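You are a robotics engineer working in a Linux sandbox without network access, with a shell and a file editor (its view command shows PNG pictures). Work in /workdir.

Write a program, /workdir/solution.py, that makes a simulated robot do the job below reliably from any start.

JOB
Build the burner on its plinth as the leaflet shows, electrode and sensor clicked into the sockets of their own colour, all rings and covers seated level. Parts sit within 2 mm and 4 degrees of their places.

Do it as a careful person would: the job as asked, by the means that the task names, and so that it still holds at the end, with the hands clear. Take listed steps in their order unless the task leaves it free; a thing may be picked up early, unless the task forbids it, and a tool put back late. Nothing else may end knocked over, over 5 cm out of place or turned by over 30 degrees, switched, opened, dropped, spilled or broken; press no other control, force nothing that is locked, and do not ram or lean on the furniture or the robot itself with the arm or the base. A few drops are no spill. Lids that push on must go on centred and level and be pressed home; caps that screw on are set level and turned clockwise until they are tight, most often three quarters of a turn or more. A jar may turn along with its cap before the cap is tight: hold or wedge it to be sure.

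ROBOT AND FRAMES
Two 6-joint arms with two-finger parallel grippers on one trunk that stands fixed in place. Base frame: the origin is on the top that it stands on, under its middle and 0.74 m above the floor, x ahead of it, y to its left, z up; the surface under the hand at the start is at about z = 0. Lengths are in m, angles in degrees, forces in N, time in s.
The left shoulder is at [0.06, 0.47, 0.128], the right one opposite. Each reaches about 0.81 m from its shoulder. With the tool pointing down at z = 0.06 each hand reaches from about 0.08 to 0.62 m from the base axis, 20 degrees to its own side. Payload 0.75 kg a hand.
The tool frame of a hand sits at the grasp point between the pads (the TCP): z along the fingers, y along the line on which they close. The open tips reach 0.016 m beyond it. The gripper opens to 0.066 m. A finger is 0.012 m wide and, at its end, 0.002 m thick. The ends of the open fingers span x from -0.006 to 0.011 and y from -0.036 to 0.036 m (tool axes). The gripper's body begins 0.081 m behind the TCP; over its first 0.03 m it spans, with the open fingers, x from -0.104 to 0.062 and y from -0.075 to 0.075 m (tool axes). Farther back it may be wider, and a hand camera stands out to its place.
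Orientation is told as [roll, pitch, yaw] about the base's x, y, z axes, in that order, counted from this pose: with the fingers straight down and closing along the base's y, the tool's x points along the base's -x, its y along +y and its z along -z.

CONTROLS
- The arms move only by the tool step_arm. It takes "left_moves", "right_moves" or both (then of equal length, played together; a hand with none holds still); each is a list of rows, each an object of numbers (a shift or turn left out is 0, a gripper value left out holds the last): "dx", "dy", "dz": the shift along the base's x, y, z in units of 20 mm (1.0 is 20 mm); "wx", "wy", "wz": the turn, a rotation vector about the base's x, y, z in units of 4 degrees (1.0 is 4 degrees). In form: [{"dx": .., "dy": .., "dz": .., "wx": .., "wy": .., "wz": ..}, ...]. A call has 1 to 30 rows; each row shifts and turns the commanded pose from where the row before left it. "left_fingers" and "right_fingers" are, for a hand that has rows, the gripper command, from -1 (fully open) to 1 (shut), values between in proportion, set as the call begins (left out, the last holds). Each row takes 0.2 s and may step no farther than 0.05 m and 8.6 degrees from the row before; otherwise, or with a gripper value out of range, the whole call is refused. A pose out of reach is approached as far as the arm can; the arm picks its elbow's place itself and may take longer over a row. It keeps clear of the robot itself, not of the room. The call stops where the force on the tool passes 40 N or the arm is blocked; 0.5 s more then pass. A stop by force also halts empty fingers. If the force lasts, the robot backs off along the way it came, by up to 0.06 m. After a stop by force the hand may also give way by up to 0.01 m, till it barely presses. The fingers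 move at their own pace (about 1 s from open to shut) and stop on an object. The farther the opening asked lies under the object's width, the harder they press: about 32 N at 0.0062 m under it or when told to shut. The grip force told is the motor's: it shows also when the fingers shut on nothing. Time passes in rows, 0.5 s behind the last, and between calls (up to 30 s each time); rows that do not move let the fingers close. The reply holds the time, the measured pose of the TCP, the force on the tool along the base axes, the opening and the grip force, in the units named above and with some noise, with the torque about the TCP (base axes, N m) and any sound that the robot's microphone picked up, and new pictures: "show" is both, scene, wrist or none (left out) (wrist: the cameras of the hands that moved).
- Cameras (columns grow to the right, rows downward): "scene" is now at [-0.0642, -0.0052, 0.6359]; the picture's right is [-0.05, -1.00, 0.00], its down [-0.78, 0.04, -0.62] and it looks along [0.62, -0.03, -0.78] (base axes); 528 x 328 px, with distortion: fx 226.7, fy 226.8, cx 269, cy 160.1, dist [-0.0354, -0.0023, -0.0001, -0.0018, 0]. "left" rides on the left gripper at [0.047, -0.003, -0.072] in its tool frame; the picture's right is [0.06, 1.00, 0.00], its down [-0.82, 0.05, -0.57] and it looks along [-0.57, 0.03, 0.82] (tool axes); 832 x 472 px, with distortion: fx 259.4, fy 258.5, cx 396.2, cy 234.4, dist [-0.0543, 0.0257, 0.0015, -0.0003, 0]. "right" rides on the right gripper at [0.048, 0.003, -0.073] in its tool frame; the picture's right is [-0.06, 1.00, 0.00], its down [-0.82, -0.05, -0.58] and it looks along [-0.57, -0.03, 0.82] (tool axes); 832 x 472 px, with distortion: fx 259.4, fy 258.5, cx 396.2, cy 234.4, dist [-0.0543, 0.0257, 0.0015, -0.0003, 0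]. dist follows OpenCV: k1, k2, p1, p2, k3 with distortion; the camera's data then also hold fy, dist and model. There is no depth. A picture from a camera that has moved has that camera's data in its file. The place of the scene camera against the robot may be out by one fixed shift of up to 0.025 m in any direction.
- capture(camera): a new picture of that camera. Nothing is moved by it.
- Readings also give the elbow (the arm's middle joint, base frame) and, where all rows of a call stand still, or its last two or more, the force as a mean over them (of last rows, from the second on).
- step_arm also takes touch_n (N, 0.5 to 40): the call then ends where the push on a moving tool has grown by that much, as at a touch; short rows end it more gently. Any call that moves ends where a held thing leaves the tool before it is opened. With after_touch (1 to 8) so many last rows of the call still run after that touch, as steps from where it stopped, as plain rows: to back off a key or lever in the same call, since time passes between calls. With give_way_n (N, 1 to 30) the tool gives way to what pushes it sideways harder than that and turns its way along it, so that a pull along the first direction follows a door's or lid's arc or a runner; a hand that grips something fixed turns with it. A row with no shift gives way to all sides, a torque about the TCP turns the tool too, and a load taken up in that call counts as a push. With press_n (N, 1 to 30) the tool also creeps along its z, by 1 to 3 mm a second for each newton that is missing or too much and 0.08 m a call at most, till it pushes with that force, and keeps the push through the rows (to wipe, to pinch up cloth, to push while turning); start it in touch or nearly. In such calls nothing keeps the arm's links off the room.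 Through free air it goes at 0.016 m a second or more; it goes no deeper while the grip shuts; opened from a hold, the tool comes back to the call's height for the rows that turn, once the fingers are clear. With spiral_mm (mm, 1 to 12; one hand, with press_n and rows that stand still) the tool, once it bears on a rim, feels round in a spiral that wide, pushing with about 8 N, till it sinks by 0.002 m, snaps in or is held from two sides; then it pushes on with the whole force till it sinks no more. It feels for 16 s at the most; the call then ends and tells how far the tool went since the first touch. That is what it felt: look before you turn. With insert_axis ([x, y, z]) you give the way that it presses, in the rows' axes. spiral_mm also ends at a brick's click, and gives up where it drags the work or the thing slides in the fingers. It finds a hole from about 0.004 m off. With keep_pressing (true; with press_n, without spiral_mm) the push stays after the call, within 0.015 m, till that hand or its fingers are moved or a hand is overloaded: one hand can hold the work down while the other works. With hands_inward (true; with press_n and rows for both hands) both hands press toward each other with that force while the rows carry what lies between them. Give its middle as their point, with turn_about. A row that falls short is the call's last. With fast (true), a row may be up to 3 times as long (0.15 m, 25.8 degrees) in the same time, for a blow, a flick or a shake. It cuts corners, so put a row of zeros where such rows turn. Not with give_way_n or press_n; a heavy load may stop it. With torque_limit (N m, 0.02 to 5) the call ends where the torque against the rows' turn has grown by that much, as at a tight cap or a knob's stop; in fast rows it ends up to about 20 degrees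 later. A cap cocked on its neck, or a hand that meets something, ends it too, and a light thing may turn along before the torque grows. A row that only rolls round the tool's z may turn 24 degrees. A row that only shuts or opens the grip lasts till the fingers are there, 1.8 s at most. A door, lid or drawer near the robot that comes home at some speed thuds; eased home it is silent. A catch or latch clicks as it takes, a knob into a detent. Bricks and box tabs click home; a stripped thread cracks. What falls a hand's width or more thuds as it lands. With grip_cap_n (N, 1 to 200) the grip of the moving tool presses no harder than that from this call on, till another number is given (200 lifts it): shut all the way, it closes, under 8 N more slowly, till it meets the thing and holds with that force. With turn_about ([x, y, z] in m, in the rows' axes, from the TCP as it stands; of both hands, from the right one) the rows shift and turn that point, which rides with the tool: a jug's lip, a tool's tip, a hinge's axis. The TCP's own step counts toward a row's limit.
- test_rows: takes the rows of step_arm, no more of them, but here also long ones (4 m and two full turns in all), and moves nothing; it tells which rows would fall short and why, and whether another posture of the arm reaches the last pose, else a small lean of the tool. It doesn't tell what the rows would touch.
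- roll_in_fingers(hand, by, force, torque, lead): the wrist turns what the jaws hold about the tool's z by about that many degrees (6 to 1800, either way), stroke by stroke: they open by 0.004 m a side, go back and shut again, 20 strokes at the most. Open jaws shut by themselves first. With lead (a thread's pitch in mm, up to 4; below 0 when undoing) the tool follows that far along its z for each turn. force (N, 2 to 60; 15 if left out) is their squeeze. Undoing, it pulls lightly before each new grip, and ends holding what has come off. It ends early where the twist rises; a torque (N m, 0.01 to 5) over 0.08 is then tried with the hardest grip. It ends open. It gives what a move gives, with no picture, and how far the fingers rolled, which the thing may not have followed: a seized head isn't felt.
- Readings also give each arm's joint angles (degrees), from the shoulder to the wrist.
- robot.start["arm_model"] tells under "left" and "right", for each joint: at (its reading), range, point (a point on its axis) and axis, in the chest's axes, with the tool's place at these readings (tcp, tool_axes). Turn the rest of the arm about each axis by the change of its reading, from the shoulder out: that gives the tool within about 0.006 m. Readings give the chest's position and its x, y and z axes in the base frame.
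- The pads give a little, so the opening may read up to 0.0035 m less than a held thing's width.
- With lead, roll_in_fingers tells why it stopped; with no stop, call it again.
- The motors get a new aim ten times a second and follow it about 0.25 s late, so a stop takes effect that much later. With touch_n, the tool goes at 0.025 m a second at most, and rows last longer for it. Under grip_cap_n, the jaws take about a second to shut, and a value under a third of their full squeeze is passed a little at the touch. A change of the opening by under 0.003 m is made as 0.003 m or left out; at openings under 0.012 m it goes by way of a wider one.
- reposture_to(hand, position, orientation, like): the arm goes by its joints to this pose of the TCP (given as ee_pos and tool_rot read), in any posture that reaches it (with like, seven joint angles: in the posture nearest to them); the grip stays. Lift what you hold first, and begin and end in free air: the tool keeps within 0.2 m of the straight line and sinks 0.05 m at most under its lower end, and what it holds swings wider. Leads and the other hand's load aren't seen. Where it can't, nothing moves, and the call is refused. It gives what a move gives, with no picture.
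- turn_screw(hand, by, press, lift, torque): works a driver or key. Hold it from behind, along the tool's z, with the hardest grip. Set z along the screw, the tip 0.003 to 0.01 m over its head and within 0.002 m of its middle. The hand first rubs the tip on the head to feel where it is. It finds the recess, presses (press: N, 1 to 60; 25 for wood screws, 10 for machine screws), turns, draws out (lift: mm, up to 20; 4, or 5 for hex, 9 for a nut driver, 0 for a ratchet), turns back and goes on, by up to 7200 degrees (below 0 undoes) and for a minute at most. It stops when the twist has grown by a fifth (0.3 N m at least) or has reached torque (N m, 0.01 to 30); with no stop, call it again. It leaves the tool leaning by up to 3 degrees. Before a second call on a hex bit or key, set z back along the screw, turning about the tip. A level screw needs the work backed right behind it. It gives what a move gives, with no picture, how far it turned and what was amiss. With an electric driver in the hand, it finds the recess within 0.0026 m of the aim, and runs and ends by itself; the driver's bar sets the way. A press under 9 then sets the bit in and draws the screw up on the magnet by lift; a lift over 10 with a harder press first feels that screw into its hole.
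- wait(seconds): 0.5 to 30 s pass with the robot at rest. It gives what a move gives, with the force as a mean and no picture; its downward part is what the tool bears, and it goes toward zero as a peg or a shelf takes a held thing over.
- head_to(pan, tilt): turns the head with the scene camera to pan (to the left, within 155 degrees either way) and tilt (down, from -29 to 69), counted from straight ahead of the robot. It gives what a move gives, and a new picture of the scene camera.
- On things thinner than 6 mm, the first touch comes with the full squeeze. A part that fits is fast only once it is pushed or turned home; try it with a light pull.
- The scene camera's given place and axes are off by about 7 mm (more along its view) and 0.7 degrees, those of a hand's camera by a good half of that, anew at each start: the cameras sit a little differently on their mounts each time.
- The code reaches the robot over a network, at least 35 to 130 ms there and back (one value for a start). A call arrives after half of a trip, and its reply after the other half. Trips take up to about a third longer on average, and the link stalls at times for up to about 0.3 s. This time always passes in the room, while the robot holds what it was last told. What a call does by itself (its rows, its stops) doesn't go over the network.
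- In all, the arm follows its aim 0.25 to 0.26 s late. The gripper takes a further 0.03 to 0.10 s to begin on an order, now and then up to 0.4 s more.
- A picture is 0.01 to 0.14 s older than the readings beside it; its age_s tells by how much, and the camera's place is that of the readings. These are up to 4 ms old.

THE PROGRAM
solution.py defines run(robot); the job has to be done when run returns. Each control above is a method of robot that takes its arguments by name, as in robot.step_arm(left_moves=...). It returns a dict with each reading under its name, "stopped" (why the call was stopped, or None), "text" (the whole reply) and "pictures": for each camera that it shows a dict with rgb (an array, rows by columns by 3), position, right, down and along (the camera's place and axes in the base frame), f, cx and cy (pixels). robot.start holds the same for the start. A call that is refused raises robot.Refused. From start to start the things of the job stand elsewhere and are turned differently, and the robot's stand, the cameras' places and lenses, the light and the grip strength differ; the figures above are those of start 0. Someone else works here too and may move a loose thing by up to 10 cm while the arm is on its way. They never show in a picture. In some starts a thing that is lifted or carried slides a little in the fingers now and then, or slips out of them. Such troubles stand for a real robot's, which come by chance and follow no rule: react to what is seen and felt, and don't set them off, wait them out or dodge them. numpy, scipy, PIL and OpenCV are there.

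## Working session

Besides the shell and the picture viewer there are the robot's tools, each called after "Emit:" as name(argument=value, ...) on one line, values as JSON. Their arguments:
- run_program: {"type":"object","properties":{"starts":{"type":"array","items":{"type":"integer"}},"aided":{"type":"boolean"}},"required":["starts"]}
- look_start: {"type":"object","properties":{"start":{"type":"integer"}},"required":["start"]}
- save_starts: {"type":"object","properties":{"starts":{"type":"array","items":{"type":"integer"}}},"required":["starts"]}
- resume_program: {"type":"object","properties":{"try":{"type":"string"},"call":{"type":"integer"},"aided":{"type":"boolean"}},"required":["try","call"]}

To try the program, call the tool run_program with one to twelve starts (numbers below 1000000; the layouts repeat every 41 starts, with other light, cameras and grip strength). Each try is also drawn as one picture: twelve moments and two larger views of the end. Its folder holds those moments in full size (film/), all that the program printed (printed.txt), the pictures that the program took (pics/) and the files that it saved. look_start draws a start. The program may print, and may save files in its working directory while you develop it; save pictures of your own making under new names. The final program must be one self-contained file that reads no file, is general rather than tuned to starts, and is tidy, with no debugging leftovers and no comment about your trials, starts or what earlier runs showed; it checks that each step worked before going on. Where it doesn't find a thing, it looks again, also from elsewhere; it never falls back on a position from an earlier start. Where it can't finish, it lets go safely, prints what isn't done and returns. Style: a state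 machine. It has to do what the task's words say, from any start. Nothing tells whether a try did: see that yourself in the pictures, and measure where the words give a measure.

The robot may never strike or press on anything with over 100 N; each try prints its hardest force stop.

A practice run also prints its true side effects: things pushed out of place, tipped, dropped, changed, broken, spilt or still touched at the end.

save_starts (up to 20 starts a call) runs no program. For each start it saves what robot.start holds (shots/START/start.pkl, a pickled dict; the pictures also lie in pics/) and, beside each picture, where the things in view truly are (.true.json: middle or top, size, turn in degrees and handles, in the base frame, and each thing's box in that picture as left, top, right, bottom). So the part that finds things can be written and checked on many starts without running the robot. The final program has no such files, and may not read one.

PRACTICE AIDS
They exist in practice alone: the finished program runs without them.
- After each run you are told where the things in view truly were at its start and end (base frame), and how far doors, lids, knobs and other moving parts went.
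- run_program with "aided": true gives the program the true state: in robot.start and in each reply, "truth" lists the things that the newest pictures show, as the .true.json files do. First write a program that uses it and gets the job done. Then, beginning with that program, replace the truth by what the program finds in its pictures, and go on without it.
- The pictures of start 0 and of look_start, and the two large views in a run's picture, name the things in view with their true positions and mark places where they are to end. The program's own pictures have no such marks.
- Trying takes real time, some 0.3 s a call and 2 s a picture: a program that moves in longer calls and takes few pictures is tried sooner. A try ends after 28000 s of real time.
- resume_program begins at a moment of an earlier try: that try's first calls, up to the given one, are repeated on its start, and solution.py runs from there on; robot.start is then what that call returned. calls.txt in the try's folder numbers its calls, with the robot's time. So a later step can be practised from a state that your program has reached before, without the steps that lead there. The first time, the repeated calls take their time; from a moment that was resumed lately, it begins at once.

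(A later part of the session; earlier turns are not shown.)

Emit:
run_program(starts=[0,2,6,14,16,17,18,20,23,26,30,34])

```text
start 0: the program ran to its end; ended at 95 s after 58 calls; force stops 0; side effects: none; picture: runs/014_start0/film.png
truly, at the start (base frame, m): burner plinth middle [0.336, -0.032, 0.023], turned 89.0 degrees; mixing tube middle [0.157, 0.085, 0.017], turned 160.0 degrees; spoked burner head middle [0.471, 0.287, 0.023], turned -162.0 degrees; brass flame ring middle [0.305, 0.312, 0.019], turned 165.0 degrees; black cover ring middle [0.411, -0.289, 0.019], turned -169.0 degrees; small brass crown middle [0.374, -0.48, 0.01], turned -22.0 degrees; small black cover middle [0.25, -0.24, 0.02], turned -90.0 degrees; spark electrode middle [0.435, -0.385, 0.036], turned -90.0 degrees; flame sensor middle [0.375, -0.385, 0.036], turned -90.0 degrees; burner leaflet middle [0.605, -0.02, 0.133], turned -90.0 degrees; burner ring board middle [0.34, 0.26, 0.006], turned -90.0 degrees; burner parts board middle [0.34, -0.3, 0.012], turned -90.0 degrees; teal t-shirt middle [0.246, -0.648, 0.022], its own corners (two of the hem, then the upper outer ends) [[0.269, -0.698, 0.003], [0.24, -0.644, 0.002], [0.307, -0.615, 0.001], [0.131, -0.692, 0.001]], the middle of its top edge [0.21, -0.603, 0.002], 22% lying open
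truly, at the end (base frame, m): burner plinth middle [0.336, -0.032, 0.023], turned 89.0 degrees; mixing tube middle [0.157, 0.085, 0.017], turned 160.0 degrees; spoked burner head middle [0.471, 0.287, 0.023], turned -162.0 degrees; brass flame ring middle [0.305, 0.312, 0.019], turned 165.0 degrees; black cover ring middle [0.411, -0.289, 0.019], turned -169.0 degrees; small brass crown middle [0.374, -0.48, 0.01], turned -22.0 degrees; small black cover middle [0.25, -0.24, 0.02], turned -90.0 degrees; spark electrode middle [0.435, -0.385, 0.036], turned -90.0 degrees; flame sensor middle [0.375, -0.385, 0.036], turned -90.0 degrees; burner parts board middle [0.34, -0.3, 0.012], turned -90.0 degrees; burner ring board middle [0.34, 0.26, 0.006], turned -90.0 degrees; burner leaflet middle [0.605, -0.02, 0.133], turned -90.0 degrees; teal t-shirt middle [0.246, -0.648, 0.022], its own corners (two of the hem, then the upper outer ends) [[0.269, -0.698, 0.003], [0.24, -0.644, 0.002], [0.307, -0.615, 0.001], [0.131, -0.692, 0.001]], the middle of its top edge [0.21, -0.603, 0.002], 22% lying open

start 2: the program ran to its end; ended at 36 s after 21 calls; force stops 0; side effects: none; picture: runs/014_start2/film.png
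truly, at the start (base frame, m): burner plinth middle [0.372, -0.025, 0.023], turned -89.0 degrees; mixing tube middle [0.193, 0.125, 0.029], turned -134.0 degrees; spoked burner head middle [0.363, 0.208, 0.023], turned -111.0 degrees; brass flame ring middle [0.3, 0.408, 0.018], turned -119.0 degrees; black cover ring middle [0.388, -0.229, 0.019], turned -109.0 degrees; small brass crown middle [0.383, -0.47, 0.01], turned -159.0 degrees; small black cover middle [0.233, -0.223, 0.02], turned 48.0 degrees; spark electrode middle [0.435, -0.385, 0.036], turned -90.0 degrees; flame sensor middle [0.375, -0.385, 0.036], turned -90.0 degrees; burner parts board middle [0.34, -0.3, 0.012], turned -90.0 degrees; burner ring board middle [0.34, 0.26, 0.006], turned -90.0 degrees; burner leaflet middle [0.619, 0.005, 0.133], turned -89.0 degrees
truly, at the end (base frame, m): burner plinth middle [0.372, -0.025, 0.023], turned -89.0 degrees; mixing tube middle [0.193, 0.125, 0.029], turned -134.0 degrees; spoked burner head middle [0.363, 0.208, 0.023], turned -111.0 degrees; brass flame ring middle [0.3, 0.408, 0.018], turned -119.0 degrees; black cover ring middle [0.388, -0.229, 0.019], turned -109.0 degrees; small brass crown middle [0.383, -0.47, 0.01], turned -159.0 degrees; small black cover middle [0.233, -0.223, 0.02], turned 48.0 degrees; spark electrode middle [0.435, -0.385, 0.036], turned -90.0 degrees; flame sensor middle [0.375, -0.385, 0.036], turned -90.0 degrees; burner leaflet middle [0.619, 0.005, 0.133], turned -89.0 degrees; burner parts board middle [0.34, -0.3, 0.012], turned -90.0 degrees; burner ring board middle [0.34, 0.26, 0.006], turned -90.0 degrees; teal t-shirt middle [0.246, -0.648, 0.022], its own corners (two of the hem, then the upper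 outer ends) [[0.269, -0.698, 0.003], [0.24, -0.644, 0.002], [0.307, -0.615, 0.001], [0.131, -0.692, 0.001]], the middle of its top edge [0.21, -0.603, 0.002], 22% lying open
Traceback (most recent call last):
  File "solution.py", line 801, in run
    try: real_run(Recorder(robot, past))
         ~~~~~~~~^^^^^^^^^^^^^^^^^^^^^^^
  File "solution.py", line 760, in run
    b.true_arm(arm);V+=b.survey(arm)
    ~~~~~~~~~~^^^^^
  File "solution.py", line 685, in true_arm
    raise Trouble(f'the {arm.side} arm could not be trued on the plinth')
<run_path>.Trouble: the left arm could not be trued on the plinth

start 6: the program ran to its end; ended at 92 s after 58 calls; force stops 0; side effects: none; picture: runs/014_start6/film.png
truly, at the start (base frame, m): burner plinth middle [0.303, -0.061, 0.023], turned -91.0 degrees; mixing tube middle [0.212, 0.082, 0.029], turned -157.0 degrees; spoked burner head middle [0.41, 0.15, 0.023], turned -50.0 degrees; brass flame ring middle [0.324, 0.361, 0.018], turned -21.0 degrees; black cover ring middle [0.344, -0.333, 0.019], turned 94.0 degrees; small brass crown middle [0.397, -0.506, 0.016], turned -146.0 degrees; small black cover middle [0.169, -0.291, 0.01], turned -62.0 degrees; flame sensor middle [0.373, -0.428, 0.036], turned -90.0 degrees; burner ring board middle [0.34, 0.21, 0.006], turned -90.0 degrees; burner parts board middle [0.338, -0.344, 0.012], turned -90.0 degrees
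truly, at the end (base frame, m): burner plinth middle [0.303, -0.061, 0.023], turned -91.0 degrees; mixing tube middle [0.212, 0.082, 0.029], turned -157.0 degrees; spoked burner head middle [0.41, 0.15, 0.023], turned -50.0 degrees; brass flame ring middle [0.324, 0.361, 0.018], turned -21.0 degrees; black cover ring middle [0.344, -0.333, 0.019], turned 94.0 degrees; small brass crown middle [0.397, -0.506, 0.016], turned -146.0 degrees; small black cover middle [0.169, -0.291, 0.01], turned -62.0 degrees; spark electrode middle [0.433, -0.428, 0.036], turned -90.0 degrees; flame sensor middle [0.373, -0.428, 0.036], turned -90.0 degrees; burner parts board middle [0.338, -0.344, 0.012], turned -90.0 degrees; burner ring board middle [0.34, 0.21, 0.006], turned -90.0 degrees; burner leaflet middle [0.617, -0.116, 0.133], turned -88.0 degrees

start 14: the program ran to its end; ended at 91 s after 58 calls; force stops 0; side effects: none; picture: runs/014_start14/film.png
truly, at the start (base frame, m): burner plinth middle [0.3, -0.12, 0.023], turned -90.0 degrees; mixing tube middle [0.147, -0.18, 0.017], turned -159.0 degrees; spoked burner head middle [0.351, 0.097, 0.023], turned -158.0 degrees; brass flame ring middle [0.285, 0.32, 0.018], turned 127.0 degrees; black cover ring middle [0.382, -0.337, 0.019], turned -2.0 degrees; small brass crown middle [0.208, -0.49, 0.022], turned -57.0 degrees; small black cover middle [0.198, -0.337, 0.02], turned 24.0 degrees; spark electrode middle [0.435, -0.485, 0.036], turned -90.0 degrees; flame sensor middle [0.375, -0.485, 0.036], turned -90.0 degrees; burner parts board middle [0.34, -0.4, 0.012], turned -90.0 degrees; burner leaflet middle [0.616, -0.138, 0.133], turned -89.0 degrees; burner ring board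 middle [0.31, 0.166, 0.006], turned -94.0 degrees
truly, at the end (base frame, m): burner plinth middle [0.3, -0.12, 0.023], turned -90.0 degrees; mixing tube middle [0.147, -0.18, 0.017], turned -159.0 degrees; spoked burner head middle [0.351, 0.097, 0.023], turned -158.0 degrees; brass flame ring middle [0.285, 0.32, 0.018], turned 127.0 degrees; black cover ring middle [0.382, -0.337, 0.019], turned -2.0 degrees; small brass crown middle [0.208, -0.49, 0.022], turned -57.0 degrees; small black cover middle [0.198, -0.337, 0.02], turned 24.0 degrees; spark electrode middle [0.435, -0.485, 0.036], turned -90.0 degrees; flame sensor middle [0.375, -0.485, 0.036], turned -90.0 degrees; burner parts board middle [0.34, -0.4, 0.012], turned -90.0 degrees; burner leaflet middle [0.616, -0.138, 0.133], turned -89.0 degrees; burner ring board middle [0.31, 0.166, 0.006], turned -94.0 degrees

start 16: the program ran to its end; ended at 95 s after 58 calls; force stops 0; side effects: none; picture: runs/014_start16/film.png
truly, at the start (base frame, m): burner plinth middle [0.3, -0.02, 0.023], turned -90.0 degrees; mixing tube middle [0.19, 0.149, 0.029], turned 44.0 degrees; spoked burner head middle [0.339, 0.233, 0.023], turned 86.0 degrees; brass flame ring middle [0.265, 0.405, 0.019], turned -51.0 degrees; black cover ring middle [0.345, -0.476, 0.014], turned -93.0 degrees; small brass crown middle [0.399, -0.297, 0.022], turned 14.0 degrees; small black cover middle [0.275, -0.191, 0.02], turned -97.0 degrees; spark electrode middle [0.414, -0.392, 0.036], turned -93.0 degrees; flame sensor middle [0.354, -0.389, 0.036], turned -93.0 degrees; burner parts board middle [0.323, -0.303, 0.012], turned -93.0 degrees; burner ring board middle [0.33, 0.259, 0.006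], turned -91.0 degrees; burner leaflet middle [0.613, -0.144, 0.133], turned -89.0 degrees; teal t-shirt middle [0.246, -0.648, 0.022], its own corners (two of the hem, then the upper outer ends) [[0.269, -0.698, 0.003], [0.24, -0.644, 0.002], [0.307, -0.615, 0.001], [0.131, -0.692, 0.001]], the middle of its top edge [0.21, -0.603, 0.002], 22% lying open
truly, at the end (base frame, m): burner plinth middle [0.3, -0.02, 0.023], turned -90.0 degrees; mixing tube middle [0.19, 0.149, 0.029], turned 44.0 degrees; spoked burner head middle [0.339, 0.233, 0.023], turned 86.0 degrees; brass flame ring middle [0.265, 0.405, 0.019], turned -51.0 degrees; black cover ring middle [0.345, -0.476, 0.014], turned -93.0 degrees; small brass crown middle [0.399, -0.297, 0.022], turned 14.0 degrees; small black cover middle [0.275, -0.191, 0.02], turned -97.0 degrees; spark electrode middle [0.414, -0.392, 0.036], turned -93.0 degrees; flame sensor middle [0.354, -0.389, 0.036], turned -93.0 degrees; burner parts board middle [0.323, -0.303, 0.012], turned -93.0 degrees; burner ring board middle [0.33, 0.259, 0.006], turned -91.0 degrees; burner leaflet middle [0.613, -0.144, 0.133], turned -89.0 degrees; teal t-shirt middle [0.246, -0.648, 0.022], its own corners (two of the hem, then the upper outer ends) [[0.269, -0.698, 0.003], [0.24, -0.644, 0.002], [0.307, -0.615, 0.001], [0.131, -0.692, 0.001]], the middle of its top edge [0.21, -0.603, 0.002], 22% lying open

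start 17: the program ran to its end; ended at 87 s after 54 calls; force stops 0; side effects: none; picture: runs/014_start17/film.png
truly, at the start (base frame, m): burner plinth middle [0.239, -0.027, 0.023], turned -173.0 degrees; mixing tube middle [0.155, 0.135, 0.017], turned -21.0 degrees; spoked burner head middle [0.316, 0.195, 0.023], turned -158.0 degrees; brass flame ring middle [0.296, 0.363, 0.019], turned 95.0 degrees; black cover ring middle [0.391, -0.244, 0.019], turned -149.0 degrees; small brass crown middle [0.18, -0.368, 0.019], turned -162.0 degrees; small black cover middle [0.167, -0.252, 0.01], turned 47.0 degrees; spark electrode middle [0.435, -0.385, 0.036], turned -90.0 degrees; flame sensor middle [0.375, -0.385, 0.036], turned -90.0 degrees; burner parts board middle [0.34, -0.3, 0.012], turned -90.0 degrees; burner ring board middle [0.34, 0.26, 0.006], turned -90.0 degrees; teal t-shirt middle [0.246, -0.648, 0.022], its own corners (two of the hem, then the upper outer ends) [[0.269, -0.698, 0.003], [0.24, -0.644, 0.002], [0.307, -0.615, 0.001], [0.131, -0.692, 0.001]], the middle of its top edge [0.21, -0.603, 0.002], 22% lying open; burner leaflet middle [0.61, -0.017, 0.133], turned -89.0 degrees
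truly, at the end (base frame, m): burner plinth middle [0.239, -0.027, 0.023], turned -173.0 degrees; mixing tube middle [0.155, 0.135, 0.017], turned -21.0 degrees; spoked burner head middle [0.316, 0.195, 0.023], turned -158.0 degrees; brass flame ring middle [0.296, 0.363, 0.019], turned 95.0 degrees; black cover ring middle [0.391, -0.244, 0.019], turned -149.0 degrees; small brass crown middle [0.18, -0.368, 0.019], turned -162.0 degrees; small black cover middle [0.167, -0.252, 0.01], turned 47.0 degrees; spark electrode middle [0.435, -0.385, 0.036], turned -90.0 degrees; flame sensor middle [0.375, -0.385, 0.036], turned -90.0 degrees; burner parts board middle [0.34, -0.3, 0.012], turned -90.0 degrees; burner ring board middle [0.34, 0.26, 0.006], turned -90.0 degrees; burner leaflet middle [0.61, -0.017, 0.133], turned -89.0 degrees; teal t-shirt middle [0.246, -0.648, 0.022], its own corners (two of the hem, then the upper outer ends) [[0.269, -0.698, 0.003], [0.24, -0.644, 0.002], [0.307, -0.615, 0.001], [0.131, -0.692, 0.001]], the middle of its top edge [0.21, -0.603, 0.002], 22% lying open

start 18: the program ran to its end; ended at 96 s after 58 calls; force stops 0; side effects: none; picture: runs/014_start18/film.png
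truly, at the start (base frame, m): burner plinth middle [0.3, -0.02, 0.023], turned -90.0 degrees; mixing tube middle [0.216, 0.149, 0.029], turned -2.0 degrees; spoked burner head middle [0.413, 0.224, 0.023], turned -8.0 degrees; brass flame ring middle [0.288, 0.407, 0.018], turned 82.0 degrees; black cover ring middle [0.383, -0.229, 0.019], turned -54.0 degrees; small brass crown middle [0.47, -0.458, 0.016], turned 151.0 degrees; small black cover middle [0.175, -0.22, 0.014], turned -172.0 degrees; spark electrode middle [0.435, -0.385, 0.036], turned -90.0 degrees; flame sensor middle [0.375, -0.385, 0.036], turned -90.0 degrees; burner parts board middle [0.34, -0.3, 0.012], turned -90.0 degrees; burner ring board middle [0.34, 0.26, 0.006], turned -90.0 degrees; burner leaflet middle [0.605, -0.02, 0.133], turned -90.0 degrees
truly, at the end (base frame, m): burner plinth middle [0.3, -0.02, 0.023], turned -90.0 degrees; mixing tube middle [0.216, 0.149, 0.029], turned -2.0 degrees; spoked burner head middle [0.413, 0.224, 0.023], turned -8.0 degrees; brass flame ring middle [0.288, 0.407, 0.018], turned 82.0 degrees; black cover ring middle [0.383, -0.229, 0.019], turned -54.0 degrees; small brass crown middle [0.47, -0.458, 0.016], turned 151.0 degrees; small black cover middle [0.175, -0.22, 0.014], turned -172.0 degrees; spark electrode middle [0.435, -0.385, 0.036], turned -90.0 degrees; flame sensor middle [0.375, -0.385, 0.036], turned -90.0 degrees; burner parts board middle [0.34, -0.3, 0.012], turned -90.0 degrees; burner ring board middle [0.34, 0.26, 0.006], turned -90.0 degrees; burner leaflet middle [0.605, -0.02, 0.133], turned -90.0 degrees; teal t-shirt middle [0.246, -0.648, 0.022], its own corners (two of the hem, then the upper outer ends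) [[0.269, -0.698, 0.003], [0.24, -0.644, 0.002], [0.307, -0.615, 0.001], [0.131, -0.692, 0.001]], the middle of its top edge [0.21, -0.603, 0.002], 22% lying open

start 20: the program ran to its end; ended at 99 s after 58 calls; force stops 0; side effects: none; picture: runs/014_start20/film.png
truly, at the start (base frame, m): burner plinth middle [0.373, -0.021, 0.023], turned 7.0 degrees; mixing tube middle [0.225, 0.082, 0.013], turned -180.0 degrees; spoked burner head middle [0.41, 0.2, 0.023], turned -50.0 degrees; brass flame ring middle [0.294, 0.423, 0.016], turned 170.0 degrees; black cover ring middle [0.39, -0.275, 0.019], turned 109.0 degrees; small brass crown middle [0.234, -0.39, 0.022], turned -163.0 degrees; small black cover middle [0.159, -0.236, 0.008], turned 168.0 degrees; spark electrode middle [0.435, -0.385, 0.036], turned -90.0 degrees; flame sensor middle [0.375, -0.385, 0.036], turned -90.0 degrees; burner ring board middle [0.34, 0.26, 0.006], turned -90.0 degrees; burner leaflet middle [0.605, -0.02, 0.133], turned -90.0 degrees; burner parts board middle [0.34, -0.3, 0.012], turned -90.0 degrees
truly, at the end (base frame, m): burner plinth middle [0.373, -0.021, 0.023], turned 7.0 degrees; mixing tube middle [0.225, 0.082, 0.013], turned -180.0 degrees; spoked burner head middle [0.41, 0.2, 0.023], turned -50.0 degrees; brass flame ring middle [0.294, 0.423, 0.016], turned 170.0 degrees; black cover ring middle [0.39, -0.275, 0.019], turned 109.0 degrees; small brass crown middle [0.234, -0.39, 0.022], turned -163.0 degrees; small black cover middle [0.159, -0.236, 0.008], turned 168.0 degrees; spark electrode middle [0.435, -0.385, 0.036], turned -90.0 degrees; flame sensor middle [0.375, -0.385, 0.036], turned -90.0 degrees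; burner parts board middle [0.34, -0.3, 0.012], turned -90.0 degrees; burner ring board middle [0.34, 0.26, 0.006], turned -90.0 degrees; burner leaflet middle [0.605, -0.02, 0.133], turned -90.0 degrees; teal t-shirt middle [0.245, -0.648, 0.022], its own corners (two of the hem, then the upper outer ends) [[0.268, -0.699, 0.003], [0.239, -0.644, 0.002], [0.307, -0.616, 0.001], [0.13, -0.692, 0.001]], the middle of its top edge [0.21, -0.603, 0.002], 22% lying open

start 23: the program ran to its end; ended at 86 s after 56 calls; force stops 0; side effects: none; picture: runs/014_start23/film.png
truly, at the start (base frame, m): burner plinth middle [0.3, -0.119, 0.023], turned -92.0 degrees; mixing tube middle [0.156, -0.064, 0.017], turned 77.0 degrees; spoked burner head middle [0.369, 0.123, 0.023], turned -52.0 degrees; brass flame ring middle [0.332, 0.298, 0.019], turned -83.0 degrees; black cover ring middle [0.405, -0.34, 0.019], turned -90.0 degrees; small brass crown middle [0.317, -0.48, 0.022], turned -138.0 degrees; small black cover middle [0.281, -0.266, 0.02], turned 172.0 degrees; spark electrode middle [0.435, -0.485, 0.036], turned -90.0 degrees; flame sensor middle [0.375, -0.485, 0.036], turned -90.0 degrees; burner parts board middle [0.34, -0.4, 0.012], turned -90.0 degrees; burner ring board middle [0.301, 0.186, 0.006], turned -92.0 degrees; burner leaflet middle [0.616, -0.154, 0.133], turned -92.0 degrees
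truly, at the end (base frame, m): burner plinth middle [0.3, -0.119, 0.023], turned -92.0 degrees; mixing tube middle [0.156, -0.064, 0.017], turned 77.0 degrees; spoked burner head middle [0.369, 0.123, 0.023], turned -52.0 degrees; brass flame ring middle [0.332, 0.298, 0.019], turned -83.0 degrees; black cover ring middle [0.405, -0.34, 0.019], turned -90.0 degrees; small brass crown middle [0.317, -0.48, 0.022], turned -138.0 degrees; small black cover middle [0.281, -0.266, 0.02], turned 172.0 degrees; spark electrode middle [0.435, -0.485, 0.036], turned -90.0 degrees; flame sensor middle [0.375, -0.485, 0.036], turned -90.0 degrees; burner parts board middle [0.34, -0.4, 0.012], turned -90.0 degrees; burner leaflet middle [0.616, -0.154, 0.133], turned -92.0 degrees; burner ring board middle [0.301, 0.186, 0.006], turned -92.0 degrees

start 26: the program ran to its end; ended at 36 s after 21 calls; force stops 0; side effects: none; picture: runs/014_start26/film.png
truly, at the start (base frame, m): burner plinth middle [0.305, -0.005, 0.023], turned -87.0 degrees; mixing tube middle [0.157, 0.1, 0.017], turned -107.0 degrees; spoked burner head middle [0.449, 0.309, 0.023], turned -4.0 degrees; brass flame ring middle [0.271, 0.371, 0.019], turned -35.0 degrees; black cover ring middle [0.312, -0.237, 0.019], turned 66.0 degrees; small brass crown middle [0.287, -0.387, 0.022], turned 141.0 degrees; small black cover middle [0.173, -0.216, 0.01], turned 16.0 degrees; spark electrode middle [0.435, -0.385, 0.036], turned -90.0 degrees; flame sensor middle [0.375, -0.385, 0.036], turned -90.0 degrees; burner parts board middle [0.34, -0.3, 0.012], turned -90.0 degrees; burner leaflet middle [0.613, -0.058, 0.133], turned -88.0 degrees; burner ring board middle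 [0.34, 0.26, 0.006], turned -90.0 degrees; teal t-shirt middle [0.245, -0.648, 0.022], its own corners (two of the hem, then the upper outer ends) [[0.268, -0.699, 0.003], [0.239, -0.644, 0.002], [0.307, -0.616, 0.001], [0.13, -0.692, 0.001]], the middle of its top edge [0.21, -0.603, 0.002], 22% lying open
truly, at the end (base frame, m): burner plinth middle [0.216, -0.03, 0.023], turned -89.0 degrees; mixing tube middle [0.157, 0.1, 0.017], turned -107.0 degrees; spoked burner head middle [0.449, 0.309, 0.023], turned -4.0 degrees; brass flame ring middle [0.271, 0.371, 0.019], turned -35.0 degrees; black cover ring middle [0.312, -0.237, 0.019], turned 66.0 degrees; small brass crown middle [0.287, -0.387, 0.022], turned 141.0 degrees; small black cover middle [0.173, -0.216, 0.01], turned 16.0 degrees; spark electrode middle [0.435, -0.385, 0.036], turned -90.0 degrees; flame sensor middle [0.375, -0.385, 0.036], turned -90.0 degrees; burner ring board middle [0.34, 0.26, 0.006], turned -90.0 degrees; burner parts board middle [0.34, -0.3, 0.012], turned -90.0 degrees; burner leaflet middle [0.613, -0.058, 0.133], turned -88.0 degrees; teal t-shirt middle [0.245, -0.648, 0.022], its own corners (two of the hem, then the upper outer ends) [[0.268, -0.699, 0.003], [0.239, -0.644, 0.002], [0.307, -0.616, 0.001], [0.13, -0.692, 0.001]], the middle of its top edge [0.21, -0.603, 0.002], 22% lying open
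Traceback (most recent call last):
  File "solution.py", line 801, in run
    try: real_run(Recorder(robot, past))
         ~~~~~~~~^^^^^^^^^^^^^^^^^^^^^^^
  File "solution.py", line 760, in run
    b.true_arm(arm);V+=b.survey(arm)
    ~~~~~~~~~~^^^^^
  File "solution.py", line 685, in true_arm
    raise Trouble(f'the {arm.side} arm could not be trued on the plinth')
<run_path>.Trouble: the left arm could not be trued on the plinth

start 30: the program ran to its end; ended at 35 s after 21 calls; force stops 0; side effects: none; picture: runs/014_start30/film.png
truly, at the start (base frame, m): burner plinth middle [0.3, -0.02, 0.023], turned -90.0 degrees; mixing tube middle [0.148, -0.03, 0.017], turned 108.0 degrees; spoked burner head middle [0.22, 0.185, 0.023], turned 166.0 degrees; brass flame ring middle [0.279, 0.402, 0.019], turned -41.0 degrees; black cover ring middle [0.356, -0.267, 0.019], turned 171.0 degrees; small brass crown middle [0.254, -0.441, 0.022], turned 11.0 degrees; small black cover middle [0.158, -0.271, 0.01], turned -15.0 degrees; spark electrode middle [0.426, -0.405, 0.036], turned -91.0 degrees; flame sensor middle [0.366, -0.404, 0.036], turned -91.0 degrees; burner parts board middle [0.333, -0.318, 0.012], turned -91.0 degrees; burner ring board middle [0.333, 0.257, 0.006], turned -90.0 degrees; teal t-shirt middle [0.245, -0.648, 0.022], its own corners (two of the hem, then the upper outer ends) [[0.268, -0.699, 0.003], [0.239, -0.644, 0.002], [0.307, -0.616, 0.001], [0.13, -0.692, 0.001]], the middle of its top edge [0.21, -0.603, 0.002], 22% lying open
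truly, at the end (base frame, m): burner plinth middle [0.384, -0.041, 0.023], turned -92.0 degrees; mixing tube middle [0.148, -0.03, 0.017], turned 108.0 degrees; spoked burner head middle [0.22, 0.185, 0.023], turned 166.0 degrees; brass flame ring middle [0.279, 0.402, 0.019], turned -41.0 degrees; black cover ring middle [0.356, -0.267, 0.019], turned 171.0 degrees; small brass crown middle [0.254, -0.441, 0.022], turned 11.0 degrees; small black cover middle [0.158, -0.271, 0.01], turned -15.0 degrees; spark electrode middle [0.426, -0.405, 0.036], turned -91.0 degrees; flame sensor middle [0.366, -0.404, 0.036], turned -91.0 degrees; burner parts board middle [0.333, -0.318, 0.012], turned -91.0 degrees; burner leaflet middle [0.6, 0.032, 0.133], turned -90.0 degrees; burner ring board middle [0.333, 0.257, 0.006], turned -90.0 degrees; teal t-shirt middle [0.245, -0.648, 0.022], its own corners (two of the hem, then the upper outer ends) [[0.268, -0.699, 0.003], [0.239, -0.644, 0.002], [0.307, -0.616, 0.001], [0.13, -0.692, 0.001]], the middle of its top edge [0.21, -0.603, 0.002], 22% lying open
Traceback (most recent call last):
  File "solution.py", line 801, in run
    try: real_run(Recorder(robot, past))
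         ~~~~~~~~^^^^^^^^^^^^^^^^^^^^^^^
  File "solution.py", line 760, in run
    b.true_arm(arm);V+=b.survey(arm)
    ~~~~~~~~~~^^^^^
  File "solution.py", line 685, in true_arm
    raise Trouble(f'the {arm.side} arm could not be trued on the plinth')
<run_path>.Trouble: the left arm could not be trued on the plinth

start 34: the program ran to its end; ended at 95 s after 58 calls; force stops 0; side effects: none; picture: runs/014_start34/film.png
truly, at the start (base frame, m): burner plinth middle [0.3, -0.02, 0.023], turned -90.0 degrees; mixing tube middle [0.152, 0.089, 0.017], turned -50.0 degrees; spoked burner head middle [0.41, 0.2, 0.023], turned -50.0 degrees; brass flame ring middle [0.351, 0.407, 0.018], turned 146.0 degrees; black cover ring middle [0.38, -0.277, 0.019], turned -32.0 degrees; small brass crown middle [0.464, -0.467, 0.01], turned -81.0 degrees; small black cover middle [0.152, -0.268, 0.008], turned 161.0 degrees; spark electrode middle [0.435, -0.385, 0.036], turned -90.0 degrees; flame sensor middle [0.375, -0.385, 0.036], turned -90.0 degrees; burner parts board middle [0.34, -0.3, 0.012], turned -90.0 degrees; burner ring board middle [0.34, 0.26, 0.006], turned -90.0 degrees; burner leaflet middle [0.613, -0.035, 0.133], turned -89.0 degrees
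truly, at the end (base frame, m): burner plinth middle [0.3, -0.02, 0.023], turned -90.0 degrees; mixing tube middle [0.152, 0.089, 0.017], turned -50.0 degrees; spoked burner head middle [0.41, 0.2, 0.023], turned -50.0 degrees; brass flame ring middle [0.351, 0.407, 0.018], turned 146.0 degrees; black cover ring middle [0.38, -0.277, 0.019], turned -32.0 degrees; small brass crown middle [0.464, -0.467, 0.01], turned -81.0 degrees; small black cover middle [0.152, -0.268, 0.008], turned 161.0 degrees; spark electrode middle [0.435, -0.385, 0.036], turned -90.0 degrees; flame sensor middle [0.375, -0.385, 0.036], turned -90.0 degrees; burner parts board middle [0.34, -0.3, 0.012], turned -90.0 degrees; burner ring board middle [0.34, 0.26, 0.006], turned -90.0 degrees; burner leaflet middle [0.613, -0.035, 0.133], turned -89.0 degrees; teal t-shirt middle [0.246, -0.648, 0.022], its own corners (two of the hem, then the upper outer ends) [[0.269, -0.698, 0.003], [0.24, -0.644, 0.002], [0.307, -0.615, 0.001], [0.131, -0.692, 0.001]], the middle of its top edge [0.21, -0.603, 0.002], 22% lying open
```

```bash
cd /workdir; cat runs/014_start0/notes.txt | cut -c1-230; for s in 2 26 30; do echo == $s; grep -v '^      ' runs/014_start$s/notes.txt | head -32 | cut -c1-200; done
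```

```text
1 3.8 swing left [ -0.2  -0.9 -10.3][ 1.45  0.91 -0.14] q [ 14. -33. 116.   1.  96.  14.]
2 6.0 swing right [ 1.5  0.8 -4.3][ 0.01  0.71 -0.01] q [ 16. -33. 117.  -0.  96.  16.]
3 7.1 scene 0.5315336019844172 [ 0.349 -0.022 -0.016] 88.91596346630952
5 12.3 swing left [ 3.6 -0.6 15.2][-1.55 -1.15  0.26] q [60. 30. 54.  0. 86. 20.]
8 16.2 swing left [1.1 1.6 5.3][-0.58 -0.18  0.09] q [60. 44. 35. -0. 96. 80.]
9 17.0 mount left 0.89 [-5.6  2.4  7.9][ 0.13 -0.06 -0.04]
9 17.0 bearing left 0.46 809 [-19.1 -32.8   7.9][-2.18 -0.18  1.  ]
9 17.0 bearing left 0.59 698 [-19.  -32.8   4.8][-4.52 -0.    1.11]
9 17.0 adjust [ 0.322 -0.027] 91.66 [-0.26 -1.56  3.16 -0.2   2.35  1.28] [ 2.3  0.6 -0. ][-0.29 -1.96 -0.01] [0. 0. 0. 0. 0. 0.] [0. 0. 0.][0. 0. 0.] 
      [ 0.  -0.2 -0.2][-0.23 -0.04  0.06] 
      [0. 0. 0.][ 0.06 -0.03 -0.04]
11 20.6 swing left [2.1 0.6 4.6][-0.97  0.26  0.44] q [ 71.  53.  27. -17.  98.  94.]
14 25.4 swing left [1.  1.3 2.3][ 0.28 -0.5   0.18] q [62. 20. 89.  2. 39.  7.]
17 30.9 swing left [-0.5  0.2  4.3][-1.08 -0.81 -0.07] q [ 63.  53.  27.  -2.  98. -81.]
20 35.2 swing left [ 0.1 -0.5 20.3][-0.71 -1.13 -0.23] q [ 53.  43.  50.  19.  81. -32.]
21 36.0 mount left 0.88 [-5.6  2.4  7.9][ 0.16 -0.08 -0.05]
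21 36.0 bearing left 0.58 747 [1.2 0.7 0.4][ 0.   -0.37 -0.19]
21 36.0 bearing left 0.48 768 [-2.1  5.3 -1.1][-2.98  1.26  1.22]
21 36.0 bearing left 0.43 698 [ 0.9 -4.   3.4][-1.15  0.35  0.42]
21 36.0 bearing left 0.4 666 [-0.7 -1.5  2.6][-2.27 -0.4   1.05]
21 36.0 adjust [ 0.326 -0.029] 89.47 [-0.    1.1  -0.84 -1.44  4.48 -1.04] [ 0.5  1.  -3.6][ 0.8  -0.78  0.01] [0. 0. 0. 0. 0. 0.] [0. 0. 0.][0. 0. 0.] 
      [ 1.6 -0.4 -0.2][-1.62 -0.74  0.49] 
      [-0.1  0.   0.9][ 0.15 -0.12  0.16] 
      [-0.1 -0.4  0.2][-0.18  0.26 -0.01] 
      [ 0.3  0.1 -0.1][ 0.9  -1.09  0.02] 
      [-0.3 -0.1 -1.4][-1.73  0.48 -0.29] 
      [-0.1  0.4  0. ][0.57 0.27 0.5 ]
21 36.0 bearing left 0.46 809 [-1.6  0.4  0.2][ 1.47  0.63 -0.42]
21 36.0 bearing left 0.59 698 [ 0.1  0.  -0.9][-0.16  0.15 -0.15]
21 36.0 bearing left 0.58 748 [ 0.1  0.5 -0.2][ 0.16 -0.3  -0.07]
21 36.0 bearing left 0.49 768 [-0.3 -0.1  0.1][-0.81  1.13  0.02]
21 36.0 bearing left 0.43 706 [ 0.5 -0.7  0.8][ 0.58 -1.06 -0.27]
21 36.0 bearing left 0.4 666 [ 0.1 -0.4 -0.1][-0.57 -0.2  -0.5 ]
21 36.0 adjust [ 0.325 -0.029] 89.23 [-0.01  1.27 -1.09 -1.46  4.69 -1.2 ] [ 0.4  0.8 -4.2][ 0.88 -0.66  0.02] [0. 0. 0. 0. 0. 0.] [0. 0. 0.][0. 0. 0.] 
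      [ 2.  -0.5 -0.3][-1.63 -0.81  0.34] 
      [-0.1  0.   0.7][ 0.15 -0.29  0.07] 
      [-0.1 -0.4  0.2][-0.2   0.16 -0.06] 
      [ 0.3  0.1 -0.1][ 0.59 -1.24 -0.06] 
      [-0.5  0.  -0.9][-0.86  1.06  0.18] 
      [-0.1  0.  -0.1][0.38 0.08 0.53]
23 44.0 swing left [  0.4   0.8 -15.3][ 1.42  1.52 -0.11] q [ 48. -25. 107.   5.  96.  50.]
26 46.9 swing left [ 0.7 -2.2  5.5][-0.34 -1.09 -0.65] q [32. -8. 94.  1. 91. 34.]
29 49.3 swing left [ 0.2 -0.9 -3.6][0.15 0.41 0.23] q [ 35. -12.  98.  -7.  77.  36.]
31 52.3 swing left [ 1.2 -1.  -5.3][ 0.77  1.2  -0.25] q [ 16. -34. 119.   1.  90.  17.]
33 56.1 swing right [ 1.2 -0.4 10.4][ 1.06 -0.16  0.24] q [59. 16. 74. -1. 79. 21.]
36 59.9 swing right [ 2.8 -1.3  6.1][ 0.91 -0.22 -0.63] q [59. 27. 65. -0. 84. 80.]
37 60.7 mount right 0.88 [ 2.7  2.7 -2.8][ 0.14  0.19 -0.21]
37 60.7 bearing right 0.58 818 [ 25.4 -17.6  -5.6][-3.91 -2.8   0.49]
37 60.7 bearing right 0.6 766 [ 22.8 -14.9  -5.1][-3.67 -2.7   0.52]
37 60.7 adjust [ 0.332 -0.025] 89.89 [-0.75  1.28 -1.1  -1.47  4.7  -1.28] [ 0.4  0.8 -4.2][ 0.9  -0.66  0.02] [-0.52 -0.74  0.17  4.52 -0.99 -0.79] [0.3 0.1 0. ][-0.11 -0.25 -0.01] 
      [ 2.1 -0.5 -0.3][-1.64 -0.82  0.34] 
      [-0.1  0.   0.7][ 0.15 -0.29  0.06] 
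      [-0.1 -0.4  0.2][-0.22  0.16 -0.07] 
      [ 0.3  0.1 -0.1][ 0.56 -1.22 -0.06] 
      [-0.5  0.  -0.9][-0.89  1.05  0.17] 
      [-0.1  0.  -0.1][0.38 0.08 0.53] 
      [-0.  0. -0.][ 0.06  0.02 -0.05] 
      [0. 0. 0.][-0.01 -0.01  0.04]
39 64.8 swing right [1.  1.  5.9][ 0.77 -0.48  0.1 ] q [50. 39. 56. 13. 91. 81.]
42 69.9 swing right [0.7 0.  1.2][ 0.04 -0.14  0.08] q [ 59.  11. 105.  -5.  36.  11.]
45 75.4 swing right [ 0.7 -0.5  5.4][-0.15 -0.74 -0.28] q [ 59.  36.  59.  -4.  86. -80.]
48 79.4 swing right [-1.2  0.9  1.7][ 0.34  0.2  -0.11] q [ 69.  30.  72. -25.  77.  -5.]
49 80.2 mount right 0.89 [ 2.7  2.7 -2.8][ 0.13  0.23 -0.23]
49 80.2 bearing right 0.6 695 [0.3 0.5 1.7][ 0.33 -0.25  0.16]
49 80.2 bearing right 0.59 765 [ 1.6 -0.7  0.1][ 0.18 -0.27 -0.31]
49 80.2 bearing right 0.41 701 [ 2.  -1.1  1.8][-1.06 -1.79 -0.33]
49 80.2 bearing right 0.6 678 [ 1.1 -1.4 -0.2][ 0.02  0.11 -0.04]
49 80.2 adjust [ 0.332 -0.025] 89.58 [-0.73  1.32 -1.12 -1.51  4.72 -1.55] [ 0.3  0.8 -4.5][ 0.94 -0.65  0.02] [-0.23 -0.54  0.1   4.21 -0.96 -0.17] [-0.6 -0.  -1.1][-0.2  -0.18 -0.  ] 
      [ 2.3 -0.5 -0.3][-1.69 -0.83  0.33] 
      [-0.   0.   0.7][ 0.13 -0.28  0.05] 
      [-0.1 -0.3  0.1][-0.31  0.14 -0.09] 
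      [ 0.2  0.1 -0.1][ 0.47 -1.13 -0.07] 
      [-0.4 -0.  -0.9][-0.99  1.02  0.15] 
      [-0.1  0.1 -0. ][0.39 0.09 0.52] 
      [ 0.2 -0.1  0.3][ 0.27 -0.01 -0.02] 
      [-0.   0.5  0.4][0.21 0.09 0.08] 
      [-0.1  0.1 -0.6][ 0.06  0.26 -0.16] 
      [-0.1 -0.   0. ][-0.06  0.05  0.08] 
      [-0.5  0.5 -1.4][1.48 1.96 0.34] 
      [-0.  -0.1  0.1][0.08 0.05 0.02]
49 80.2 bearing right 0.58 818 [-0.2  0.1 -0.3][-0.27 -0.01  0.04]
49 80.2 bearing right 0.61 765 [ 0.  -0.5 -0.5][-0.13 -0.03 -0.08]
49 80.2 bearing right 0.6 695 [ 0.1 -0.1  0.6][-0.06 -0.26  0.16]
49 80.2 bearing right 0.59 766 [ 0.1 -0.  -0. ][ 0.08 -0.05 -0.07]
49 80.2 bearing right 0.6 703 [-0.8  0.4  0.5][-0.06  0.05  0.07]
49 80.2 bearing right 0.6 678 [ 0.   0.1 -0.1][-0.08 -0.05 -0.02]
49 80.2 adjust [ 0.333 -0.024] 89.53 [-0.85  1.35 -1.13 -1.53  4.74 -1.72] [ 0.3  0.8 -4.7][ 0.96 -0.65  0.02] [-0.26 -0.24 -0.27  4.1  -0.93 -0.07] [-0.1 -0.1 -1.6][-0.24 -0.12 -0.  ] 
      [ 2.4 -0.5 -0.3][-1.72 -0.83  0.33] 
      [-0.   0.   0.7][ 0.11 -0.28  0.04] 
      [-0.1 -0.3  0.1][-0.37  0.13 -0.1 ] 
      [ 0.2  0.1 -0.1][ 0.41 -1.07 -0.07] 
      [-0.4 -0.  -0.9][-1.04  1.    0.14] 
      [-0.1  0.1 -0. ][0.4  0.1  0.52] 
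      [0.1 0.1 0.2][0.29 0.03 0.02] 
      [-0.   0.1  0.6][0.08 0.1  0.15] 
      [-0.3  0.  -0.2][ 0.05  0.33 -0.09] 
      [-0.1 -0.1  0. ][-0.07  0.05  0.06] 
      [-0.1 -0.  -0.2][ 0.15  0.09 -0.  ] 
      [-0.   0.   0.1][0.08 0.12 0.09]
51 88.5 swing right [ -1.7   0.  -12. ][-0.75  1.1   0.11] q [ 47. -24. 106.  -1. 102.  48.]
54 91.4 swing right [-0.7 -0.5  5.4][ 1.01 -1.4   0.23] q [33. -6. 93. -4. 97. 33.]
57 93.9 swing right [-1.2 -1.7  2.2][0.22 0.07 0.06] q [ 35. -10.  98. -13.  82.  35.]
58 94.6 quarter 89.53040599150995 [np.float64(0.51), np.float64(0.31), np.float64(0.05), np.float64(0.25)]
58 94.6 bearing left 0.57 330 [  5.2 -40.4 -21.7][-1.59  0.58 -0.46]
58 94.6 bearing left 0.48 574 [-7.  -9.7  5.4][-1.05  0.48 -0.53]
58 94.6 bearing left 0.42 220 [ -2.6 -26.7  -5.2][-3.23  1.28 -1.53]
58 94.6 bearing right 0.61 263 [ 13.8  25.9 -22. ][ 2.51 -3.31  0.45]
58 94.6 bearing right 0.57 717 [ 1.1  3.5 -0.8][ 0.06 -0.38 -0.05]
58 94.6 bearing right 0.46 286 [  6.3  16.5 -14.4][ 0.9  -1.91  0.5 ]
58 94.6 adjust [ 0.333 -0.025] 89.77 [-0.76  0.63 -0.38 -1.72  4.17 -1.22] [ 0.6 -0.2 -1.4][ 0.17 -0.54  0.02] [-0.26 -0.48 -0.03  4.03 -1.07 -0.22] [-0.4  0.2 -0.7][-0.12 -0.02 -0.  ] 
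      [ 0.6 -1.7  0.6][-1.98  0.02  0.08] 
      [-0.1 -0.2  1.1][-0.22 -0.19 -0.18] 
      [-0.9 -0.1 -0.2][-0.45  0.18 -0.36] 
      [ 0.1 -0.  -0.1][ 0.4  -0.35 -0.49] 
      [-1.7  0.8 -1. ][-0.05  2.01  0.03] 
      [0.2 0.2 0.4][0.39 1.25 0.09] 
      [-0.1  0.2  0.4][0.38 0.2  0.13] 
      [-0.1  0.2  0.7][0.1  0.12 0.24] 
      [-0.   0.  -0.1][0.02 0.35 0.02] 
      [-0.1 -0.1  0. ][0.04 0.26 0.19] 
      [ 0.   0.  -0.1][0.04 0.37 0.09] 
      [-0.3  0.1  0.1][0.16 0.32 0.17] 
      [-12.3  33.2  28. ][ 1.05 -0.21 -0.05] 
      [0.4 2.  1.4][ 0.36 -0.08  0.04] 
      [-5.5 19.2 11.8][ 2.57 -0.88  0.91] 
      [-13.  -25.7  23.5][-2.44  3.36 -0.34] 
      [-0.  -2.8  2.2][0.06 0.43 0.15] 
      [ -5.6 -15.5  15.9][-0.75  1.96 -0.38]
== 2
1 3.8 swing left [  2.   -1.6 -11.8][1.44 0.82 0.26] q [ 14. -34. 116.   1.  97.  14.]
2 6.1 swing right [ 1.7  2.4 -6. ][-0.68  0.78 -0.19] q [ 14. -34. 117.   0.  96.  14.]
3 7.2 scene 0.6032043755452263 [ 0.379 -0.036 -0.001] -1.0897822589195456
5 12.2 swing left [ 0.3 -0.  15. ][-1.42 -1.01 -0.13] q [58. 39. 38.  0. 93. 20.]
8 16.0 swing left [-0.7 -0.5 10.1][-1.06  0.04 -0.34] q [58. 47. 30. -1. 98. 80.]
9 16.8 mount left 0.84 [-1.5  2.4 -0.7][ 0.04  0.08 -0.11]
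9 16.8 bearing left 0.46 818 [-3.9 11.6 -1.6][ 2.32 -1.31  5.42]
9 16.8 bearing left 0.66 727 [-5.4 10.1 -0.5][ 0.11 -0.21  4.47]
9 16.8 adjust [ 0.367 -0.031] 9.8 [ 0.03  0.88 -1.72  1.33  0.79  6.57] [ 4.8  0.3 -0.4][-0.07 -1.41 -0.03] [0. 0. 0. 0. 0. 0.] [0. 0. 0.][0. 0. 0.] 
11 20.2 swing left [ 3.1 -0.3 -0.4][ 0.06  0.23 -0.12] q [ 67.  52.  28. -18. 101.  88.]
14 25.2 swing left [ 2.6  1.4 -0.6][-0.03 -0.77  0.38] q [58. 22. 86.  0. 44.  2.]
17 30.5 swing left [-0.9  0.4  4.8][-0.54 -0.41 -0.36] q [ 59.  53.  28.  -3. 100. -86.]
20 34.9 swing left [-0.4  0.9 11.2][-0.62 -0.84  0.32] q [ 50.  50.  35.  17.  92. -34.]
21 35.6 mount left 0.88 [-1.5  2.4 -0.7][ 0.05  0.1  -0.12]
21 35.6 bearing left 0.5 735 [ 1.7 -0.4 -0.1][-2.26 -1.46 -0.13]
21 35.6 bearing left 0.31 766 [ 4.8 -0.8  2.5][-1.8  -2.88  0.99]
21 35.6 bearing left 0.44 683 [5.6 4.7 1.4][0.69 0.2  1.22]
21 35.6 bearing left 0.54 681 [-0.5  3.7  1.1][ 1.    2.62 -1.16]
21 35.6 adjust [ 0.369 -0.027] 3.77 [-0.04 -0.58  1.63  1.06 -0.91 -0.03] [ 1.   0.1 -2.9][-0.08 -0.92  0.  ] [0. 0. 0. 0. 0. 0.] [0. 0. 0.][0. 0. 0.] 
21 35.6 bearing left 0.5 818 [-0.4 -1.1  0.7][0.09 0.41 0.27]
21 35.6 bearing left 0.65 728 [-0.   0.1 -0.6][ 0.13 -0.08 -0.56]
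21 35.6 bearing left 0.58 731 [ 0.5 -0.5 -0.1][-0.35 -0.6  -0.78]
21 35.6 bearing left 0.41 776 [-1.1 -0.7 -2.6][-0.56  0.19  0.56]
21 35.6 bearing left 0.44 683 [-0.1  0.2  0.9][ 1.32 -0.15  0.7 ]
21 35.6 bearing left 0.54 681 [-0.9  0.   0.6][ 0.63  0.99 -0.91]
21 35.6 adjust [ 0.369 -0.028] 1.32 [-0.06 -0.61  1.48  1.12 -0.92 -2.04] [ 0.8 -0.3 -2.1][-0.19 -0.66  0.02] [0. 0. 0. 0. 0. 0.] [0. 0. 0.][0. 0. 0.] 
21 35.6 Traceback (most recent call last):
  File "solution.py", line 801, in run
    try: real_run(Recorder(robot, past))
  File "solution.py", line 760, in run
    b.true_arm(arm);V+=b.survey(arm)
    ~~~~~~~~~~^^^^^
== 26
1 3.8 swing left [  1.1  -0.7 -11.6][1.21 0.52 0.29] q [ 14. -33. 116.   1.  97.  14.]
2 6.3 swing right [ 1.7  0.7 -6.4][-0.49  0.79 -0.09] q [ 15. -34. 117.   0.  96.  15.]
3 7.5 scene 0.576281893404838 [ 0.328  0.016 -0.004] 2.244474363368696
5 12.2 swing left [ 0.3 -1.2 13.4][-1.19 -1.06 -0.37] q [59. 19. 70.  0. 80. 20.]
8 16.1 swing left [-0.3 -0.1  7.9][-0.65  0.01 -0.02] q [60. 30. 60. -0. 85. 80.]
9 16.9 mount left 0.88 [ 3.6  2.  -9.4][ 0.29 -0.04  0.16]
9 16.9 bearing left 0.64 803 [-21.9 -13.5  -3.1][ 1.37 -0.04 -2.22]
9 16.9 bearing left 0.68 648 [-22.1 -14.1  -1.9][ 1.18  0.16 -2.42]
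9 16.9 adjust [ 0.311 -0.006] 1.83 [-0.32  0.38 -0.82  0.4  -0.59  1.59] [ 0.5 -0.3 -0.1][ 0.07 -0.1  -0.02] [0. 0. 0. 0. 0. 0.] [0. 0. 0.][0. 0. 0.] 
11 20.5 swing left [1.7 0.4 5.4][-0.69 -0.04  0.33] q [ 72.  42.  49. -18.  93.  97.]
14 25.6 swing left [ 2.  -0.4 -0.8][-0.08 -0.78 -0.02] q [ 62.  12. 101.   1.  38.   8.]
17 31.0 swing left [-0.5  0.5  5.6][-1.03 -0.59 -0.02] q [ 63.  41.  50.  -1.  91. -82.]
20 35.0 swing left [-0.5  0.5  7.6][-0.13 -0.58  0.27] q [ 53.  33.  66.  19.  78. -35.]
21 35.7 mount left 0.89 [ 3.6  2.  -9.4][ 0.37 -0.05  0.22]
21 35.7 bearing left 0.62 733 [0.6 0.  0.4][0.32 0.26 0.45]
21 35.7 bearing left 0.18 739 [ 19.8 -10.5  13.3][ 2.6  -3.87  3.96]
21 35.7 bearing left 0.14 680 [-25.9  20.9  -3.2][ 0.37 -2.82 -3.1 ]
21 35.7 bearing left 0.23 640 [ 24.4 -12.7  16.1][ 2.4  -0.79 -2.36]
21 35.7 adjust [ 0.31  -0.009] 2.91 [-0.01  0.47 -0.75  0.37 -0.9   2.79] [ 0.5 -0.9 -0.9][-0.01 -0.16 -0.03] [0. 0. 0. 0. 0. 0.] [0. 0. 0.][0. 0. 0.] 
21 35.7 bearing left 0.64 803 [ 0.  -0.1 -0. ][-0.12 -0.02 -0.02]
21 35.7 bearing left 0.68 648 [ 0.   0.  -0.2][-0.01 -0.02 -0.2 ]
21 35.7 bearing left 0.63 735 [-0.1 -0.   0.1][0.05 0.11 0.02]
21 35.7 bearing left 0.11 768 [ 0.9 -0.8 -0.4][-1.03 -1.57 -0.78]
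21 35.7 bearing left 0.08 705 [0.5 0.3 0.8][ 0.12 -0.14 -0.51]
21 35.7 bearing left 0.09 695 [0.3 0.9 0.8][ 1.02 -1.    1.72]
21 35.7 adjust [ 0.31  -0.009] 3.05 [ 0.    0.47 -0.78  0.34 -0.88  2.97] [ 0.6 -0.9 -0.7][-0.   -0.18 -0.03] [0. 0. 0. 0. 0. 0.] [0. 0. 0.][0. 0. 0.] 
21 35.7 Traceback (most recent call last):
  File "solution.py", line 801, in run
    try: real_run(Recorder(robot, past))
  File "solution.py", line 760, in run
    b.true_arm(arm);V+=b.survey(arm)
    ~~~~~~~~~~^^^^^
== 30
1 2.2 swing left [ 1.5 -0.8 -5. ][ 0.06  0.89 -0.16] q [ 16. -33. 117.  -0.  96.  16.]
2 4.4 swing right [ 2.4  0.2 -4. ][-0.08  0.99  0.12] q [ 16. -34. 117.  -0.  95.  16.]
3 5.6 scene 0.48464819305143825 [ 0.337 -0.017 -0.006] 0.6062844226639144
5 10.6 swing left [ 1.9  0.7 12.9][-1.66 -0.44 -0.25] q [61. 27. 57. -1. 85. 21.]
8 14.6 swing left [ 1.6  1.3 12.3][-1.16 -0.52  0.63] q [61. 40. 43. -0. 93. 80.]
9 15.4 mount left 0.87 [-1.2 -3.7 -0.8][ 0.16 -0.08  0.17]
9 15.4 bearing left 0.45 749 [-42.9  -0.4  -0.1][ 2.15  1.1  -0.24]
9 15.4 bearing left 0.59 598 [-42.3  -2.    0.5][-0.64  2.03 -0.72]
9 15.4 adjust [ 0.3   -0.021] 5.65 [-0.28 -0.35  0.53 -0.22 -0.25  5.17] [ 5.3 -0.7 -0.1][ 0.06 -2.21 -0.03] [0. 0. 0. 0. 0. 0.] [0. 0. 0.][0. 0. 0.] 
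11 19.0 swing left [ 0.4 -0.9 12.8][-1.93 -0.47  0.01] q [ 72.  46.  42. -16.  96.  91.]
14 24.0 swing left [ 1.9 -1.4 10.6][-0.53 -0.27 -0.37] q [64. 17. 96.  1. 40.  5.]
17 29.7 swing left [ 0.6 -2.3  7.5][-0.93 -0.66 -0.12] q [ 65.  44.  45.  -2.  93. -84.]
20 33.9 swing left [-1.5  1.   4.6][ 0.06 -0.13 -0.01] q [ 55.  38.  57.  18.  83. -37.]
21 34.7 mount left 0.88 [-1.2 -3.7 -0.8][ 0.26 -0.1   0.23]
21 34.7 bearing left 0.44 724 [ 0.8  3.1 -1.4][-2.33 -1.03 -0.27]
21 34.7 bearing left 0.19 696 [ 4.2 -2.9 13.3][ 0.58  2.98 -1.73]
21 34.7 bearing left 0.15 569 [17.9 25.8 10.7][-1.47  2.08 -0.42]
21 34.7 bearing left 0.23 667 [ 16.6 -21.7   8.2][-0.82  2.18 -0.49]
21 34.7 adjust [ 0.298 -0.014] 0.05 [-0.07 -0.02  0.51 -0.43  0.12 -0.17] [ 3.6  1.9 -3.7][ 0.73 -1.94 -0.  ] [0. 0. 0. 0. 0. 0.] [0. 0. 0.][0. 0. 0.] 
21 34.7 bearing left 0.46 751 [-0.6  0.2  0.5][ 1.27  0.9  -0.62]
21 34.7 bearing left 0.59 600 [-0.1  0.4  0.1][ 0.15 -0.05 -0.06]
21 34.7 bearing left 0.44 724 [ 0.2 -0.1 -0.1][-1.1   0.01 -0.1 ]
21 34.7 bearing left 0.09 750 [ 0.2 -0.9 -0.2][-0.24  0.42 -0.1 ]
21 34.7 bearing left 0.07 699 [0.6 0.3 0.9][ 0.35 -1.24 -0.81]
21 34.7 bearing left 0.07 694 [-1.1  1.4  1. ][ 1.53  0.64 -0.24]
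21 34.7 adjust [ 0.297 -0.015] -0.05 [-0.02 -1.01  2.36 -0.22 -1.38  0.  ] [ 3.6  0.6 -4.2][ 0.01 -2.22 -0.  ] [0. 0. 0. 0. 0. 0.] [0. 0. 0.][0. 0. 0.] 
21 34.7 Traceback (most recent call last):
  File "solution.py", line 801, in run
    try: real_run(Recorder(robot, past))
  File "solution.py", line 760, in run
    b.true_arm(arm);V+=b.survey(arm)
    ~~~~~~~~~~^^^^^
```

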